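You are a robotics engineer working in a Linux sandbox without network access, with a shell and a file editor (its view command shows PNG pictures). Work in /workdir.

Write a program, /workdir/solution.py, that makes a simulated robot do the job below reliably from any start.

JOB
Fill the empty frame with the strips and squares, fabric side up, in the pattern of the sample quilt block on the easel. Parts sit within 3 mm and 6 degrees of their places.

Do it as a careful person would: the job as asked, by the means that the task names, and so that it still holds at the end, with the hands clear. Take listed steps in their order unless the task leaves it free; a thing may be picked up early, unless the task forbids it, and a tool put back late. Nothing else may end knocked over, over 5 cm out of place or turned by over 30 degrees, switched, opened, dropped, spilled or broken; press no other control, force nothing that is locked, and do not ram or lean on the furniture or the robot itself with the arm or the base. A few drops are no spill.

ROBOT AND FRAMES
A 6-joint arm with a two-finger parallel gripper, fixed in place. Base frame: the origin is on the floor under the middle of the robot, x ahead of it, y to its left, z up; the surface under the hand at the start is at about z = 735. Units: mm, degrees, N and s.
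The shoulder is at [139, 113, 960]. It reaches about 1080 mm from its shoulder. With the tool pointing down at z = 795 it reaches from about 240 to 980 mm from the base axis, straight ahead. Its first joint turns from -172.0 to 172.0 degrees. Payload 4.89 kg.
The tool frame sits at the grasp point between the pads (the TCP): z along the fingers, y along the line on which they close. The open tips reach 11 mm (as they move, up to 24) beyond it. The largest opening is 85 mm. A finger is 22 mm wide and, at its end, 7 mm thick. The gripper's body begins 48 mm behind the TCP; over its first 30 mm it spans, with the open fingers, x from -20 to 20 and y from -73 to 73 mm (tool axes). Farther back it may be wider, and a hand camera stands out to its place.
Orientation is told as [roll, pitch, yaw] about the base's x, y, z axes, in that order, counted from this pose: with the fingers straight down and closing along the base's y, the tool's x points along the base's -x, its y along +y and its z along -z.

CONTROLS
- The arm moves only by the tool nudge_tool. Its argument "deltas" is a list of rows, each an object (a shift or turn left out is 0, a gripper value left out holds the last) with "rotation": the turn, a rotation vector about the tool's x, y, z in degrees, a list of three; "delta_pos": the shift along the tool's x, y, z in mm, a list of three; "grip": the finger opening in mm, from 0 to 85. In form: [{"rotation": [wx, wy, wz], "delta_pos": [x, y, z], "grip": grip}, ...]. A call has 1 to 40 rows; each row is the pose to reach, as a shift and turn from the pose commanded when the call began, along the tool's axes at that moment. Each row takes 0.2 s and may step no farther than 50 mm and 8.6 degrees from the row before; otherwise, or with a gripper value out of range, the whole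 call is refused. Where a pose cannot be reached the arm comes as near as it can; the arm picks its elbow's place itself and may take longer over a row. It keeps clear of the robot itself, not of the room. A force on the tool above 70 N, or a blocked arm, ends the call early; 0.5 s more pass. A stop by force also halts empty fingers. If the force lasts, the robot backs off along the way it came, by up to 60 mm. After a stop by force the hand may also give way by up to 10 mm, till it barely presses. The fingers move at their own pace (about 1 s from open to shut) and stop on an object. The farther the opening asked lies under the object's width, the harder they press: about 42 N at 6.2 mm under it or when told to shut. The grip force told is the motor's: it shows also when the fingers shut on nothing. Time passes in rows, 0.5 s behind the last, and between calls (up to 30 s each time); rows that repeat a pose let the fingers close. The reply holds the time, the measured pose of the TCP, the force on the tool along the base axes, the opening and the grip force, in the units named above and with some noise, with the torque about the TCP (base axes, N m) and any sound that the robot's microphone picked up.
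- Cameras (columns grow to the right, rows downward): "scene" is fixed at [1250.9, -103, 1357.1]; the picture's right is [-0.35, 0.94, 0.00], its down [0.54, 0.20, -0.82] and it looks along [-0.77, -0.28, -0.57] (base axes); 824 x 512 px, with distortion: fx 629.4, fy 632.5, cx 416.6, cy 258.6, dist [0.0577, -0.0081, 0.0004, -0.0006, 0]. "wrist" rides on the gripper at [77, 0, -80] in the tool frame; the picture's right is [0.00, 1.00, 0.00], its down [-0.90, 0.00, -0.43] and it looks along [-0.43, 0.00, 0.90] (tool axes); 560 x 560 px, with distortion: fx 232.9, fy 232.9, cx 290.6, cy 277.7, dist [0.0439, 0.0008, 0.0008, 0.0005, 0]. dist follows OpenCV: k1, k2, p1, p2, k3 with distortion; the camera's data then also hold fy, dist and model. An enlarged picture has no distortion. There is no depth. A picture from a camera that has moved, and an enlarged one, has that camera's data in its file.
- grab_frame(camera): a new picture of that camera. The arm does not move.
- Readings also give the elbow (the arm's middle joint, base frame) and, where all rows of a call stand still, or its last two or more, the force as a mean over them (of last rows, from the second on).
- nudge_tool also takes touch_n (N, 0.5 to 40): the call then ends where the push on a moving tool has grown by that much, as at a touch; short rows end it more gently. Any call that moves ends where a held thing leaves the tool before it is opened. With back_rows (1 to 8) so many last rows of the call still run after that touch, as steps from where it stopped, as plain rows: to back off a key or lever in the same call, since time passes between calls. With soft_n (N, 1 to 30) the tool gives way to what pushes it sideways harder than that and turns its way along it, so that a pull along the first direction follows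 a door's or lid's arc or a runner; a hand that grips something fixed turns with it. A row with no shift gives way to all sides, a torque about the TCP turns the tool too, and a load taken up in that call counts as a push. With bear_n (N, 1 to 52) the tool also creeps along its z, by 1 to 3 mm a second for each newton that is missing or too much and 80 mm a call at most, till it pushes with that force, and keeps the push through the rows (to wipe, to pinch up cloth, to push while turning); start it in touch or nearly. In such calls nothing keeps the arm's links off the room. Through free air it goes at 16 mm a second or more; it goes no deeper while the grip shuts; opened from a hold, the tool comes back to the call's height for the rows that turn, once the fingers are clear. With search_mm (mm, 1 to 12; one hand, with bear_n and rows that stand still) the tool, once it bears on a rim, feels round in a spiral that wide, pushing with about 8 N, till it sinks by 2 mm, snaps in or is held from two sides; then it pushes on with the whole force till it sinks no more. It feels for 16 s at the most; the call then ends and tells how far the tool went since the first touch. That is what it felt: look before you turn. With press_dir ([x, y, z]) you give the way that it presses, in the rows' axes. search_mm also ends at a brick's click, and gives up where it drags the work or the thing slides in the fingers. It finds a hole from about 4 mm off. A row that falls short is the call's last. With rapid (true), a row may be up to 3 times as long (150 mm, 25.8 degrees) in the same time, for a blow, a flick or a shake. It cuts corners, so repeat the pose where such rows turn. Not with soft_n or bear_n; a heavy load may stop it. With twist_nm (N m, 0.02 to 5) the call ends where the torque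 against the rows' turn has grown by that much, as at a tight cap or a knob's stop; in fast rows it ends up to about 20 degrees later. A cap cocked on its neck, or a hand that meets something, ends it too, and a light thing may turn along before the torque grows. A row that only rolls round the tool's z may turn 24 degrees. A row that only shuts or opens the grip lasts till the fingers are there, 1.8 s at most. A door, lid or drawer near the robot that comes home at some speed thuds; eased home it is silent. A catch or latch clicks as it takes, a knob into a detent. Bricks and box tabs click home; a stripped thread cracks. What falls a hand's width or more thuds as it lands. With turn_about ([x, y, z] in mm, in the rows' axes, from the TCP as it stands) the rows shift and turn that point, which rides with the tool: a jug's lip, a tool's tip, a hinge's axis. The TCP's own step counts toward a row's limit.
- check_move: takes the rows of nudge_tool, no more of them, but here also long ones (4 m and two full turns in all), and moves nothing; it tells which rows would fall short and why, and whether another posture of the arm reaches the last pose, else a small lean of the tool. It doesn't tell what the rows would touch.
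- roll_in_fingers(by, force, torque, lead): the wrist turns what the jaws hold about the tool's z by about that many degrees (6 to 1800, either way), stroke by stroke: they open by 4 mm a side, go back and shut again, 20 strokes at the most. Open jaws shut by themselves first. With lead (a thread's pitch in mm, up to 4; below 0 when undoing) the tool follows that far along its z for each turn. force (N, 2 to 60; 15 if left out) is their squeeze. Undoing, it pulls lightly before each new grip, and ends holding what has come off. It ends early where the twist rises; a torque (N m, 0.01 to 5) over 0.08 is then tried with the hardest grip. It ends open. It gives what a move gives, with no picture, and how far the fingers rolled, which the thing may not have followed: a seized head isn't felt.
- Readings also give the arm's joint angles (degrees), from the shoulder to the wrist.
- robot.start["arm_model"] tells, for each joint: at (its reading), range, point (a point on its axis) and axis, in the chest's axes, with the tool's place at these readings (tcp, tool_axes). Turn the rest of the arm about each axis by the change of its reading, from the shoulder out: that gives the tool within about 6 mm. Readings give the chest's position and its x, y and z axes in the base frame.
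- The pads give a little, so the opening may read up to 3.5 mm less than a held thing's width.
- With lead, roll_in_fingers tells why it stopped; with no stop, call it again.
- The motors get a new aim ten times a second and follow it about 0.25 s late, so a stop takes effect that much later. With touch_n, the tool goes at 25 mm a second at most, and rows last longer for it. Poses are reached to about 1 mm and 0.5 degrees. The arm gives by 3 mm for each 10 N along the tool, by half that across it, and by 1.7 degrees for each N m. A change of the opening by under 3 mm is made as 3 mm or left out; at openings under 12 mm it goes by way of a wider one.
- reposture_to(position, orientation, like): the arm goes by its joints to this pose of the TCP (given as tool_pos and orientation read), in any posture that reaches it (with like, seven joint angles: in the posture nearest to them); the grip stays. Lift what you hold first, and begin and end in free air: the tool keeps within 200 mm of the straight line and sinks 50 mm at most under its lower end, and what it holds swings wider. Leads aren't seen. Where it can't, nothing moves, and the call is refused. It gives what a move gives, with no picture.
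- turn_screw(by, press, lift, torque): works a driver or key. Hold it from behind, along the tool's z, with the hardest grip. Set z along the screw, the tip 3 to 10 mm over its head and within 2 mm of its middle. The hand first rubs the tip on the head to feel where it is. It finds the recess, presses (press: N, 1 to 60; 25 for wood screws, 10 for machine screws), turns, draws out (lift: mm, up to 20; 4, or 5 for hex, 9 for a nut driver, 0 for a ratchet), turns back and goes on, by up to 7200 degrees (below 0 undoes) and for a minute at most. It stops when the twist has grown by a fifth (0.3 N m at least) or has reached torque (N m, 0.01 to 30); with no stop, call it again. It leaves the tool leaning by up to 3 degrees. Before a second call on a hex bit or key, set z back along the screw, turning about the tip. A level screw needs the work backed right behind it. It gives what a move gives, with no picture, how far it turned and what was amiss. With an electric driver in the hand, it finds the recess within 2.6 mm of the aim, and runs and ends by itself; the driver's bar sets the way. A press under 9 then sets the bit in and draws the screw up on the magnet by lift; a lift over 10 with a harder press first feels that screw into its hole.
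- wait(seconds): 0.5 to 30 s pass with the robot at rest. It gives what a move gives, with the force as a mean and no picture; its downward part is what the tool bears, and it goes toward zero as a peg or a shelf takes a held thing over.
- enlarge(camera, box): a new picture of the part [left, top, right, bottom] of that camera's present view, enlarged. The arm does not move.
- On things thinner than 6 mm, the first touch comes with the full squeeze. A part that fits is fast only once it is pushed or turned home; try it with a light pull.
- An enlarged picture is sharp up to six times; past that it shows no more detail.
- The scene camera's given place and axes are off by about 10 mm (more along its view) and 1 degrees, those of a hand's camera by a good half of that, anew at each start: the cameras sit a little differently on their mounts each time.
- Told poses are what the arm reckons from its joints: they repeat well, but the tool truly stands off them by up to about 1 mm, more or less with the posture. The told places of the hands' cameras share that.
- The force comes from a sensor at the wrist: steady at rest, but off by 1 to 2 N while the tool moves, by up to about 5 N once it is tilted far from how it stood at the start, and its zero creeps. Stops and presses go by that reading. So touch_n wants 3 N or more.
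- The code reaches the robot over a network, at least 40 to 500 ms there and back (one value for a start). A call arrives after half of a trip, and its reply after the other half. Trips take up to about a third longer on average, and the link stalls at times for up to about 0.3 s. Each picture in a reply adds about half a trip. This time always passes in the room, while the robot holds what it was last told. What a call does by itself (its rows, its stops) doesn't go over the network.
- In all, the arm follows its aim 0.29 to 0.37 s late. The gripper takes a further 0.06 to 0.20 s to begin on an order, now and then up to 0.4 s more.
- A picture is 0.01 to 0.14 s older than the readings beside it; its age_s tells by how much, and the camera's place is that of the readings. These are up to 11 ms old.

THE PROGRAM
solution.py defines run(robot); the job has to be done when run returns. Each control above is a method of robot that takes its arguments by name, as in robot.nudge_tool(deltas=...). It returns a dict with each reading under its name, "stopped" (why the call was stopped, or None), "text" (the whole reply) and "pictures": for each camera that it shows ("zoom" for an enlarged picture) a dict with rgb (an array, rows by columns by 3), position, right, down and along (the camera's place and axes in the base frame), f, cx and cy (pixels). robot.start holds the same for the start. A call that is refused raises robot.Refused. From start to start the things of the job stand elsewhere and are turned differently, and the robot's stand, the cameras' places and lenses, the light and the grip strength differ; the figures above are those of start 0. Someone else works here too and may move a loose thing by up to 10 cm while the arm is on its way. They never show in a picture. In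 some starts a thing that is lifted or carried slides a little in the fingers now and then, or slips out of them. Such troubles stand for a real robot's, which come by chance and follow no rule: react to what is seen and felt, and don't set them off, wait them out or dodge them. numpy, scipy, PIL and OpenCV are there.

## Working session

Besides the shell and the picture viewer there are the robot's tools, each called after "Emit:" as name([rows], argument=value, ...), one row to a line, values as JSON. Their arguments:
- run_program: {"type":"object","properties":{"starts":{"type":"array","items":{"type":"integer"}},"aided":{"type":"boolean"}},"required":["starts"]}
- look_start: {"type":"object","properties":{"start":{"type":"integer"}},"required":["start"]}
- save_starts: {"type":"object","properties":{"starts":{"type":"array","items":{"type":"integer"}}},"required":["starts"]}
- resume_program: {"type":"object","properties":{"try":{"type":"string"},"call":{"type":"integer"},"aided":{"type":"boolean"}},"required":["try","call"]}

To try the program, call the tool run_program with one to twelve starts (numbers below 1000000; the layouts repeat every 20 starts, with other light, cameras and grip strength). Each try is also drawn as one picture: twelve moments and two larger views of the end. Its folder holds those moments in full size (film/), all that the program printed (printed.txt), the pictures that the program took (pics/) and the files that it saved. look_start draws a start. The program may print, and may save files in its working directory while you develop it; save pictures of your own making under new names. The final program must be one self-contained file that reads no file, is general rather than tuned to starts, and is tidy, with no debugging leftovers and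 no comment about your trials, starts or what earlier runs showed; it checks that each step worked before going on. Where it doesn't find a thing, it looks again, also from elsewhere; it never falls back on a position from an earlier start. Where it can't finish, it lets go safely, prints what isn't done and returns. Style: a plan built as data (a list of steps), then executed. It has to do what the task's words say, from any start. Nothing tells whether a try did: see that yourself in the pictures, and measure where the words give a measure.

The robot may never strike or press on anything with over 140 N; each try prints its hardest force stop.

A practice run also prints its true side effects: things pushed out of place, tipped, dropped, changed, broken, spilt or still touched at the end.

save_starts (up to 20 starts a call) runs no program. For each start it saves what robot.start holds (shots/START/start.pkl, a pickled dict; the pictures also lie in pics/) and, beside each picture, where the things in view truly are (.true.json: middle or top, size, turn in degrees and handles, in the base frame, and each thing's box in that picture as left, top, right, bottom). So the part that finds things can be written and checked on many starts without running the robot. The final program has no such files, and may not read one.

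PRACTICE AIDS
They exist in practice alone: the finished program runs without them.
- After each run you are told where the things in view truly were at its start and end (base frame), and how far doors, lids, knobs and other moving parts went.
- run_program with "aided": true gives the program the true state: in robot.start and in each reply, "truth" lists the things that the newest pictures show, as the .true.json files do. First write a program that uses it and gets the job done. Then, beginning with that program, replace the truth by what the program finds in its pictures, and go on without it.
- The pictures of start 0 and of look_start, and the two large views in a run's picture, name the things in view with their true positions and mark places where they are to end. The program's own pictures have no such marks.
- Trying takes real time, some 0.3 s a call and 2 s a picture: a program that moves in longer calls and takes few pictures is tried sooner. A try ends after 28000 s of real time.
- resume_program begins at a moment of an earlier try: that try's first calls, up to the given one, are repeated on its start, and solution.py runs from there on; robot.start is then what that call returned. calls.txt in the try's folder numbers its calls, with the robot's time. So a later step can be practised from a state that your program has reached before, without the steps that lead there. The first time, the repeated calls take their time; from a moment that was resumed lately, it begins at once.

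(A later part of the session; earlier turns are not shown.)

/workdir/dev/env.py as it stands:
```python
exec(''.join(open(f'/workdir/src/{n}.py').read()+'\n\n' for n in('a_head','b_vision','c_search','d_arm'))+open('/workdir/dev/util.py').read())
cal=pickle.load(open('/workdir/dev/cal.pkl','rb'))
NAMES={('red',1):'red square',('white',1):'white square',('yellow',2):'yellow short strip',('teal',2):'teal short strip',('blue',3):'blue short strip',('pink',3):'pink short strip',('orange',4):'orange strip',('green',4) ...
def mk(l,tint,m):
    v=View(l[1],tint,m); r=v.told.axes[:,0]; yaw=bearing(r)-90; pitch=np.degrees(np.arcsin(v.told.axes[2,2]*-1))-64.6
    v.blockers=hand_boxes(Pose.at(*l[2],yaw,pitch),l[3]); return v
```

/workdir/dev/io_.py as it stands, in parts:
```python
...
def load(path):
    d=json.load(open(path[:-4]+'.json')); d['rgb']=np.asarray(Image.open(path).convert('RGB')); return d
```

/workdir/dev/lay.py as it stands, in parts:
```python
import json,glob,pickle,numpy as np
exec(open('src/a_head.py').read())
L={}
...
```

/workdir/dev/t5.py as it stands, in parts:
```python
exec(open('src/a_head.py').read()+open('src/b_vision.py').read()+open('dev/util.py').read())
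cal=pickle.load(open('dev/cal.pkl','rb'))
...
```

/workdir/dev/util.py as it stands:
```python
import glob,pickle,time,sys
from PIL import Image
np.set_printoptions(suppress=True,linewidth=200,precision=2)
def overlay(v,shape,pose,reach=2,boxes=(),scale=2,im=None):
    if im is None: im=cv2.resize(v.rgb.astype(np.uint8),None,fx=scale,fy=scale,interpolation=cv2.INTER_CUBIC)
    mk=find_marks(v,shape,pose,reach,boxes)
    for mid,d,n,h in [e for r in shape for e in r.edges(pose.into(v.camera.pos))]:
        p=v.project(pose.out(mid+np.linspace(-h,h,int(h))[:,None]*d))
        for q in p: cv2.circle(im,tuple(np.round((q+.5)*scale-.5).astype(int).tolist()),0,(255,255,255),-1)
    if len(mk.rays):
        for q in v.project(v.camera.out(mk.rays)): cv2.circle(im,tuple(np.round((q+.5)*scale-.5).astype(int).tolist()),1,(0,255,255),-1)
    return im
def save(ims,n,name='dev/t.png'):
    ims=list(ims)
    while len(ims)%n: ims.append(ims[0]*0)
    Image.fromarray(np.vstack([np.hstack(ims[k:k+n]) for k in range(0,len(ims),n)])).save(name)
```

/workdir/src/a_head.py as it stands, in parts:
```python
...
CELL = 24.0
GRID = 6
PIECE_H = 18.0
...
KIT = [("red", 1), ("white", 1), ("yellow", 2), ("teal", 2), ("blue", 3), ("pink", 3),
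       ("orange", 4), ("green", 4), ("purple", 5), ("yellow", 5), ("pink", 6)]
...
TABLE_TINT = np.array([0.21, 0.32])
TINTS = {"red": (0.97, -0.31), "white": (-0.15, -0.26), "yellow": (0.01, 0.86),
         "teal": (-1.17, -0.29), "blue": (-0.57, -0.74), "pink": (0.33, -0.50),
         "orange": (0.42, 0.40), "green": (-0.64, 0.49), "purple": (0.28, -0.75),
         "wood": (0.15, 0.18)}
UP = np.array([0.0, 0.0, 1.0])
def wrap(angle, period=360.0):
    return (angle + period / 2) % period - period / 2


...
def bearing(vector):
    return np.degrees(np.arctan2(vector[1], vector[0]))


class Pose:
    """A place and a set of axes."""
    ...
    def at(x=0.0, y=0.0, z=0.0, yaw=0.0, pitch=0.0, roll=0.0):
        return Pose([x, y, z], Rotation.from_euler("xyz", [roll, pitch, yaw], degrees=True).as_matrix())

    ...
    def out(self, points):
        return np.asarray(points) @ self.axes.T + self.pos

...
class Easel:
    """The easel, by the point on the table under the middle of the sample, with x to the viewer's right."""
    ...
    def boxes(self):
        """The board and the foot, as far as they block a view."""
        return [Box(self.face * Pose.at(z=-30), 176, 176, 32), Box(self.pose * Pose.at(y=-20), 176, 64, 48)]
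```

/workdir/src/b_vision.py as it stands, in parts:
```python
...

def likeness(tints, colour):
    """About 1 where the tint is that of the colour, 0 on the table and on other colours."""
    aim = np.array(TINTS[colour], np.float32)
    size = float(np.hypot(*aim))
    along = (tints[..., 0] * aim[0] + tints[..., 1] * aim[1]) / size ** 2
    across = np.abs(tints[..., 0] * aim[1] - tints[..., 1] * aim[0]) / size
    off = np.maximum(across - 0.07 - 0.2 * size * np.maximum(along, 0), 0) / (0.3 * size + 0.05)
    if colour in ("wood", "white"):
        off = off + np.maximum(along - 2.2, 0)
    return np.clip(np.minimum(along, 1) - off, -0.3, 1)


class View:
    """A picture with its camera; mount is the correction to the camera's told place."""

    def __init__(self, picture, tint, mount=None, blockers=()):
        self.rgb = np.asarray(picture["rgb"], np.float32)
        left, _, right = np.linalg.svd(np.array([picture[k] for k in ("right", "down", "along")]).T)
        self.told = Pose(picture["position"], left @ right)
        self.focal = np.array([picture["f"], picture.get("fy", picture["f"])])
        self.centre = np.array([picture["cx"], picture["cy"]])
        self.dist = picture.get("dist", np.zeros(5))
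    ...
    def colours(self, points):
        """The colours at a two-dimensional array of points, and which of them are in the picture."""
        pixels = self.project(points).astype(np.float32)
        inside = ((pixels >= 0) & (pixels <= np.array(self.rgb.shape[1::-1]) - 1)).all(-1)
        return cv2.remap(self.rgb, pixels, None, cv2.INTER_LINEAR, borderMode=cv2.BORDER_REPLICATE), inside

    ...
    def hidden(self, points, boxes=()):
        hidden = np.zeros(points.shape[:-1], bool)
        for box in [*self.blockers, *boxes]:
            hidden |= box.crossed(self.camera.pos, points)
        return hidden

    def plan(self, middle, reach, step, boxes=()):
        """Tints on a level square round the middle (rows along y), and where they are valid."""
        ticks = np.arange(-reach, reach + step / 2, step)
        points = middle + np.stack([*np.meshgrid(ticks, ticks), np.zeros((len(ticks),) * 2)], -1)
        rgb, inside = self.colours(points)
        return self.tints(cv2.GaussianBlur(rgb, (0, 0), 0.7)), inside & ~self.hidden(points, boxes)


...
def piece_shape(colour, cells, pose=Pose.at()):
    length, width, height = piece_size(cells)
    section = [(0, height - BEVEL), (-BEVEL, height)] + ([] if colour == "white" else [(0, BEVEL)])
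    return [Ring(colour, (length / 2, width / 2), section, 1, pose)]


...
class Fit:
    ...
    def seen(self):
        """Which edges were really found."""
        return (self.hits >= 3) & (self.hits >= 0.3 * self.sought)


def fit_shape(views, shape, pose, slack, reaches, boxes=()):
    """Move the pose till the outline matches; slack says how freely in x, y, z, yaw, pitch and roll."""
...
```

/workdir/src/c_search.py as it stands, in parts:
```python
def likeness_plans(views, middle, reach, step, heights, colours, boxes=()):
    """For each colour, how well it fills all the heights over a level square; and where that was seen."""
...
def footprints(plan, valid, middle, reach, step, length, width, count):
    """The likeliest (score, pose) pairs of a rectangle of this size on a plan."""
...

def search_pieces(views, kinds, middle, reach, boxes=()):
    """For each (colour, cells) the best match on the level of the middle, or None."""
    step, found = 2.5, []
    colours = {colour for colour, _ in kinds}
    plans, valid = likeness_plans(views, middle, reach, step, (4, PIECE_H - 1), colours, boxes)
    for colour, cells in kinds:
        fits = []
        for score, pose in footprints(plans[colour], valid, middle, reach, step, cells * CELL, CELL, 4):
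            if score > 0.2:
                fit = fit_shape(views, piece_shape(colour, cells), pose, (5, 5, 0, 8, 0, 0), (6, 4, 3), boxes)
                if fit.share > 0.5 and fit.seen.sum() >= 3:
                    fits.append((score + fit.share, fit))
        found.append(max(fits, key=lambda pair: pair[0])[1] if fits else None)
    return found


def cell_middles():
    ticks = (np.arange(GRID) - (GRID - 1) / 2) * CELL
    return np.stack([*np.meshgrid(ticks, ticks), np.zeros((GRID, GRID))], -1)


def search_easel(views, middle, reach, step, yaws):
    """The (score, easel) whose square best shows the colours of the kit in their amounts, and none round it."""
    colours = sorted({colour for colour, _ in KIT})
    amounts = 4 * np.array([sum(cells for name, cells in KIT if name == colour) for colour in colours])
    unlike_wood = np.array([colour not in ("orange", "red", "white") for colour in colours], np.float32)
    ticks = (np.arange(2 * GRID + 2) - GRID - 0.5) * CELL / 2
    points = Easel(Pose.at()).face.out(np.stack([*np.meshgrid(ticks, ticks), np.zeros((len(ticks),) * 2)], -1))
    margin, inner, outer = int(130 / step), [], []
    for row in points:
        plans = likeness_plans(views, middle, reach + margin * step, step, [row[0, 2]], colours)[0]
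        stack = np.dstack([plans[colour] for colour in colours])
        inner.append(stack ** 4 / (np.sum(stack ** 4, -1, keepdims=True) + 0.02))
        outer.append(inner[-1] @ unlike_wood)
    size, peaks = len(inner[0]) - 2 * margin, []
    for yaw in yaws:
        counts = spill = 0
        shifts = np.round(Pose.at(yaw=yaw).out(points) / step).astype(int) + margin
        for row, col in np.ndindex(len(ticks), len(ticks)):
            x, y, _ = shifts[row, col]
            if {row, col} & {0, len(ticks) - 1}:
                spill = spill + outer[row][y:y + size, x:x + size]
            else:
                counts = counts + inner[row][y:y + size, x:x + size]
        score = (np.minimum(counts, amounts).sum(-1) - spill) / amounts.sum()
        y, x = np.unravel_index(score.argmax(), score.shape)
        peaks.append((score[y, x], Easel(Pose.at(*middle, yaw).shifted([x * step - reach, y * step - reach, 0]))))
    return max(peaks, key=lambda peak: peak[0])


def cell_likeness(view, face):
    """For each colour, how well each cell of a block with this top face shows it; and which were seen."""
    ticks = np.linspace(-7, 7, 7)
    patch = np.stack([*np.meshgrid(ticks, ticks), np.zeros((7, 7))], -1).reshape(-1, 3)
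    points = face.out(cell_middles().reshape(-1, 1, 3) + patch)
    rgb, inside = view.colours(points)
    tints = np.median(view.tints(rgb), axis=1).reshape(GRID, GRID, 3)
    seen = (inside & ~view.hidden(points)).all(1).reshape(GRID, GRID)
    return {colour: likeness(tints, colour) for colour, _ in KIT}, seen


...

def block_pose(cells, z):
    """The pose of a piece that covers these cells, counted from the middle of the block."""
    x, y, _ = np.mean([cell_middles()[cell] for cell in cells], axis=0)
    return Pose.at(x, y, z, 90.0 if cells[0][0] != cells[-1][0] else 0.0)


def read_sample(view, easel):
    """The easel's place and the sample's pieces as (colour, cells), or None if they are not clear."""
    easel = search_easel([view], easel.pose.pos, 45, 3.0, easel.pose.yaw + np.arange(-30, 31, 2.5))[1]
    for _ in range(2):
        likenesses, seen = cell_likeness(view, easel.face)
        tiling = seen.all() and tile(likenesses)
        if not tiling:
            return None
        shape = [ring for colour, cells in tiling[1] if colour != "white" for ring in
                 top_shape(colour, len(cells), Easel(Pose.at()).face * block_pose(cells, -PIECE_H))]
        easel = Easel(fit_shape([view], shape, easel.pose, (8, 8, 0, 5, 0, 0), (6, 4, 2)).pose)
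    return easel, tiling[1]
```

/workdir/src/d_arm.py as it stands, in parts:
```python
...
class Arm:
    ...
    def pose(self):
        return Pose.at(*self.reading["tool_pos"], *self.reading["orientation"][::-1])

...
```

```bash
cd /workdir && python3 - <<'E'
s=open('src/a_head.py').read()
a=s.index('TINTS = {'); b=s.index('UP = ')
s=s[:a]+'''TINTS = {"red": (1.0, -0.31), "white": (-0.15, -0.26), "yellow": (0.02, 0.88),
         "teal": (-1.17, -0.29), "blue": (-0.57, -0.74), "pink": (0.36, -0.50),
         "orange": (0.44, 0.43), "green": (-0.64, 0.49), "purple": (0.29, -0.78),
         "wood": (0.15, 0.18)}
SHADED_TINTS = {"pink": (0.42, -0.28), "blue": (-0.32, -0.5), "teal": (-0.85, -0.1), "purple": (0.3, -0.5)}
COLOURS = sorted({colour for colour, _ in KIT})

'''+s[b:]
open('src/a_head.py','w').write(s)
s=open('src/b_vision.py').read()
a=s.index('def likeness'); b=s.index('class View')
s=s[:a]+'''def likeness(tints, colour):
    """About 1 where the tint is that of the colour, lit or shaded; 0 on the table and on unlike colours."""
    levels = []
    for x, y in {TINTS[colour], SHADED_TINTS.get(colour, TINTS[colour])}:
        size = float(np.hypot(x, y))
        along = (tints[..., 0] * x + tints[..., 1] * y) / size ** 2
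        across = np.abs(tints[..., 0] * y - tints[..., 1] * x) / size
        off = np.maximum(across - 0.07 - 0.2 * size * np.maximum(along, 0), 0) / (0.3 * size + 0.05)
        if colour in ("wood", "white"):
            off = off + np.maximum(along - 2.2, 0)
        levels.append(np.minimum(along, 1) - off)
    return np.clip(np.max(levels, axis=0), -0.3, 1)


def mismatches(tints):
    """For each colour of the kit, how much farther it lies from the tints than the nearest one does."""
    apart = np.array([np.linalg.norm(tints[..., :2] - TINTS[colour], axis=-1) for colour in COLOURS])
    return dict(zip(COLOURS, apart - apart.min(0)))


'''+s[b:]
s=s.replace('''        return (self.hits >= 3) & (self.hits >= 0.3 * self.sought)
''','''        return (self.hits >= 3) & (self.hits >= 0.25 * self.sought)

    @property
    def sound(self):
        """Whether edges both ways were found, and none that should show is missing."""
        seen, missed = self.seen[:4], (~self.seen & (self.sought >= 6))[:4]
        return self.share > 0.45 and seen[::2].any() and seen[1::2].any() and not missed.any()
''')
open('src/b_vision.py','w').write(s)
s=open('src/c_search.py').read()
s=s.replace('''                if fit.share > 0.5 and fit.seen.sum() >= 3:
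                    fits.append((score + fit.share, fit))
''','''                if fit.sound and has_colour(views, fit.pose, colour, cells, boxes):
                    fits.append((score + fit.share, fit))
''')
s=s.replace('''def search_pieces(''','''def face_tints(views, pose, length, width, boxes=()):
    """The tints that the views show on a rectangle round the pose."""
    xs, ys = (np.linspace(-size / 2, size / 2, int(size / 1.5)) for size in (length, width))
    points = pose.out(np.stack([*np.meshgrid(xs, ys), np.zeros((len(ys), len(xs)))], -1))
    tints = []
    for view in views:
        rgb, inside = view.colours(points)
        tints.append(view.tints(rgb)[inside & ~view.hidden(points, boxes)])
    return np.concatenate(tints)


def has_colour(views, pose, colour, cells, boxes=()):
    tints = face_tints(views, pose * Pose.at(z=PIECE_H), cells * CELL - 6, CELL - 8, boxes)
    return len(tints) > 20 and mismatches(np.median(tints, axis=0))[colour] < 0.06


def search_pieces(''')
s=s.replace('''    colours = sorted({colour for colour, _ in KIT})
    amounts = 4 * np.array([sum(cells for name, cells in KIT if name == colour) for colour in colours])
    unlike_wood = np.array([colour not in ("orange", "red", "white") for colour in colours], np.float32)
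''','''    amounts = 4 * np.array([sum(cells for name, cells in KIT if name == colour) for colour in COLOURS])
    unlike_wood = np.array([colour not in ("orange", "red", "white") for colour in COLOURS], np.float32)
''')
s=s.replace('''        plans = likeness_plans(views, middle, reach + margin * step, step, [row[0, 2]], colours)[0]
        stack = np.dstack([plans[colour] for colour in colours])
        inner.append(stack ** 4 / (np.sum(stack ** 4, -1, keepdims=True) + 0.02))
        outer.append(inner[-1] @ unlike_wood)
''','''        total, count = 0, 0
        for view in views:
            tints, valid = view.plan(middle + UP * row[0, 2], reach + margin * step, step)
            levels = [valid * (mismatch == 0) * (likeness(tints, colour) > 0.5)
                      for colour, mismatch in mismatches(tints).items()]
            total, count = total + np.dstack(levels).astype(np.float32), count + valid.astype(np.float32)
        inner.append(cv2.GaussianBlur(total / np.maximum(count, 1)[..., None], (0, 0), 3 / step))
        outer.append(inner[-1] @ unlike_wood)
''')
a=s.index('def cell_likeness'); b=s.index('def block_pose')
s=s[:a]+'''def cell_mismatches(view, face):
    """The mismatches of the cells of a block with this top face, and which cells were seen."""
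    patches = [face_tints([view], face * Pose.at(*middle), 15, 15) for middle in cell_middles().reshape(-1, 3)]
    tints = np.array([np.median(patch, axis=0) if len(patch) else np.zeros(3) for patch in patches])
    seen = np.array([len(patch) > 40 for patch in patches])
    return mismatches(tints.reshape(GRID, GRID, 3)), seen.reshape(GRID, GRID)


def tile(costs, taken=frozenset(), left=tuple(KIT)):
    """The cheapest way to cover the free cells with the pieces left: (cost, [(colour, cells)]), or None."""
    if not left:
        return 0.0, []
    row, col = min(set(np.ndindex(GRID, GRID)) - taken)
    options = []
    for index, (colour, count) in enumerate(left):
        for cells in {tuple((row + k * down, col + k * (1 - down)) for k in range(count)) for down in (0, 1)}:
            if max(cells[-1]) < GRID and taken.isdisjoint(cells):
                values = [costs[colour][cell] for cell in cells]
                rest = max(values) < 0.2 and tile(costs, taken | set(cells), left[:index] + left[index + 1:])
                if rest:
                    options.append((sum(values) + rest[0], [(colour, cells)] + rest[1]))
    return min(options, key=lambda option: option[0]) if options else None


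'''+s[b:]
s=s.replace('''        likenesses, seen = cell_likeness(view, easel.face)
        tiling = seen.all() and tile(likenesses)
''','''        costs, seen = cell_mismatches(view, easel.face)
        tiling = seen.all() and tile(costs)
''')
s=s.replace("easel.pose.pos, 45, 3.0, easel.pose.yaw + np.arange(-30, 31, 2.5))","easel.pose.pos, 80, 4.0, bearing(view.camera.pos - easel.pose.pos) + np.arange(20, 161, 3.5))")
open('src/c_search.py','w').write(s)
E
(python3 dev/t6.py 0 > /tmp/o0 2>&1 & python3 dev/t6.py 1 > /tmp/o1 2>&1; wait); cat /tmp/o0 /tmp/o1
```

```text
20 easel 0.67 [ 1. -3.] -2 1.2 [ 1.1 -2. ] 0.3 yyyyyp/ppppop/pbwyop/pbryop/pbttop/pggggp 3.9
    re1:NONE wh1:3,1.00 ye2:2,0.93 te2:2,0.87 bl3:2,0.93 pi3:3,0.94 or4:2,0.81 gr4:2,0.59 pu5:2,0.96 ye5:1,0.97 pi6:2,0.85
22 easel 0.73 [-2. -3.] -17 1.1 [-0.8  1.3] -0.2 yyyyyp/ppppop/pbwyop/pbryop/pbttop/pggggp 4.0
    re1:2,0.96 wh1:1,1.00 ye2:1,0.85 te2:1,1.00 bl3:2,0.86 pi3:1,0.97 or4:0,0.77 gr4:1,0.92 pu5:1,0.94 ye5:0,0.94 pi6:1,0.88
26 easel 0.73 [2. 1.] 6 1.0 [-0.5  0.5] 0.5 yyyyyp/ppppop/pbwyop/pbryop/pbttop/pggggp 3.8
    re1:2,0.95 wh1:2,0.84 ye2:1,0.91 te2:1,0.97 bl3:1,0.99 pi3:NONE or4:3,0.83 gr4:2,0.80 pu5:1,0.73 ye5:2,0.85 pi6:1,0.95
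30 easel 0.64 [-3. -3.] -8 1.0 [0.1 0.4] -1.5 yyyyyp/ppppop/pbwyop/pbryop/pbttop/pggggp 3.9
    re1:1,0.88 wh1:1,0.98 ye2:2,0.93 te2:2,0.83 bl3:1,0.97 pi3:2,0.95 or4:1,0.99 gr4:3,0.98 pu5:3,0.82 ye5:3,0.99 pi6:3,0.93
32 easel 0.78 [4. 2.] 1 1.1 [-0.3  1.4] -0.5 yyyyyp/ppppop/pbwyop/pbryop/pbttop/pggggp 3.9
    re1:2,0.88 wh1:5,1.00 ye2:3,0.98 te2:1,1.00 bl3:4,0.94 pi3:1,0.98 or4:3,0.76 gr4:3,1.00 pu5:3,0.96 ye5:3,0.97 pi6:3,0.96
36 easel 0.66 [-20.  -1.] 30 1.1 [-0.2  0.1] -0.3 yyyyyp/ppppop/pbwyop/pbryop/pbttop/pggggp 4.0
    re1:1,0.82 wh1:1,1.00 ye2:1,0.83 te2:2,0.95 bl3:2,0.97 pi3:2,0.98 or4:2,0.82 gr4:1,0.65 pu5:1,0.97 ye5:0,0.97 pi6:2,0.95
21 easel 0.59 [29.  5.] -70 1.1 [-0.1 -0.4] -0.9 yyyyyp/ppppop/pbwyop/pbryop/pbttop/pggggp 3.7
    re1:1,0.97 wh1:1,0.98 ye2:1,0.97 te2:2,1.00 bl3:NONE pi3:1,0.99 or4:2,0.79 gr4:1,0.95 pu5:2,0.81 ye5:2,0.99 pi6:0,0.94
25 easel 0.6 [-2.  1.] -172 1.0 [-0.4  0.4] -0.1 yyyyyp/ppppop/pbwyop/pbryop/pbttop/pggggp 3.6
    re1:1,0.93 wh1:1,1.00 ye2:2,0.93 te2:2,0.76 bl3:1,0.98 pi3:2,0.99 or4:3,0.99 gr4:1,0.98 pu5:0,0.97 ye5:1,0.98 pi6:1,0.96
28 easel 0.72 [-2. -8.] -13 1.0 [ 0.3 -1.7] -0.5 yyyyyp/ppppop/pbwyop/pbryop/pbttop/pggggp 3.7
    re1:2,0.93 wh1:1,1.00 ye2:1,0.96 te2:1,0.88 bl3:2,0.82 pi3:2,0.94 or4:0,0.89 gr4:2,0.90 pu5:3,0.89 ye5:2,0.95 pi6:NONE
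31 easel 0.78 [-1. -2.] -4 1.0 [-0.2 -1.2] -0.8 yyyyyp/ppppop/pbwyop/pbryop/pbttop/pggggp 3.8
    re1:NONE wh1:1,1.00 ye2:1,0.83 te2:1,0.97 bl3:1,0.97 pi3:1,1.00 or4:2,0.97 gr4:1,0.97 pu5:1,0.82 ye5:1,0.97 pi6:1,0.96
33 easel 0.48 [ 13. -33.] -166 1.0 [-0.7  2.2] 0.2 yyyyyp/ppppop/pbwyop/pbryop/pbttop/pggggp 3.8
    re1:2,0.79 wh1:2,1.00 ye2:2,0.97 te2:3,0.85 bl3:1,0.98 pi3:3,0.96 or4:3,0.99 gr4:2,0.86 pu5:2,0.82 ye5:1,0.99 pi6:2,0.96
37 easel 0.74 [-4. -6.] -4 1.0 [-1.3 -0.7] 0.3 yyyyyp/ppppop/pbwyop/pbryop/pbttop/pggggp 3.8
    re1:2,0.94 wh1:1,0.87 ye2:3,0.97 te2:1,0.81 bl3:1,0.94 pi3:2,0.99 or4:1,0.86 gr4:1,0.97 pu5:2,0.82 ye5:0,0.94 pi6:2,0.98
```

```bash
cd /workdir && cat > dev/t7.py <<'E'
exec(open('dev/env.py').read())
for n,k in ((20,('red',1)),(31,('red',1)),(28,('pink',6)),(21,('blue',3))):
    f=[f for f in cal if f'start{n}' in f][0]
    st,T,log=pickle.load(open(f,'rb')); tint,m,p,a=cal[f]
    s=T['quilt block sample']; E=Easel(Pose.at(*s['centre'][:2],735,s['yaw'])*Pose.at(0,-27.5))
    views=[mk(l,tint,m) for l in log if l[0] in('survey',)]
    P,valid=likeness_plans(views,p,480,2.5,(4,17),[k[0]],E.boxes())
    for sc,pose in footprints(P[k[0]],valid,p,480,2.5,k[1]*24,24,4):
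        d=np.linalg.norm(pose.pos[:2]-T[NAMES[k]]['centre'][:2])
        fit=fit_shape(views,piece_shape(*k),pose,(5,5,0,8,0,0),(6,4,3),E.boxes())
        if sc>.2: print(n,k,round(sc,2),d.round(),round(wrap(pose.yaw-T[NAMES[k]]['yaw'],90)),fit.hits,fit.sought,has_colour(views,fit.pose,*k))
E
python3 dev/t7.py
```

```text
20 ('red', 1) 0.64 3.0 1 [32 26  7 26] [32 32 32 32] True
31 ('red', 1) 0.64 0.0 -1 [32  5 31 26] [32 32 32 32] True
28 ('pink', 6) 0.74 2.0 -1 [  2  67  31 122] [ 16 132  32 122] True
28 ('pink', 6) 0.48 496.0 13 [  0  90   0 134] [ 32 139  24 151] False
28 ('pink', 6) 0.37 440.0 -5 [ 7 20 20 23] [ 32 160  30 157] False
28 ('pink', 6) 0.32 436.0 11 [ 0  5 18 39] [ 32 156  24 148] False
21 ('blue', 3) 0.31 11.0 -25 [ 0 62  0 34] [32 77  0 36] True
21 ('blue', 3) 0.21 754.0 -5 [12  0  0 28] [16 62 16 62] False
```

```bash
cd /workdir && cat > dev/t7.py <<'E'
exec(open('dev/env.py').read())
n,k=21,('blue',3)
f=[f for f in cal if f'start{n}' in f][0]
st,T,log=pickle.load(open(f,'rb')); tint,m,p,a=cal[f]
s=T['quilt block sample']; E=Easel(Pose.at(*s['centre'][:2],735,s['yaw'])*Pose.at(0,-27.5))
views=[mk(l,tint,m) for l in log if l[0] in('survey',)]
c=np.r_[T[NAMES[k]]['centre'][:2],735]; ims=[]
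for v in views+[None]:
    P,valid=likeness_plans([v] if v else views,c,100,1,(4,17),[k[0]],E.boxes())
    ims.append(np.dstack([P[k[0]]*255,P[k[0]]*255,valid*90]).astype(np.uint8))
save(ims,5)
E
python3 dev/t7.py
```

```text
(no output)
```

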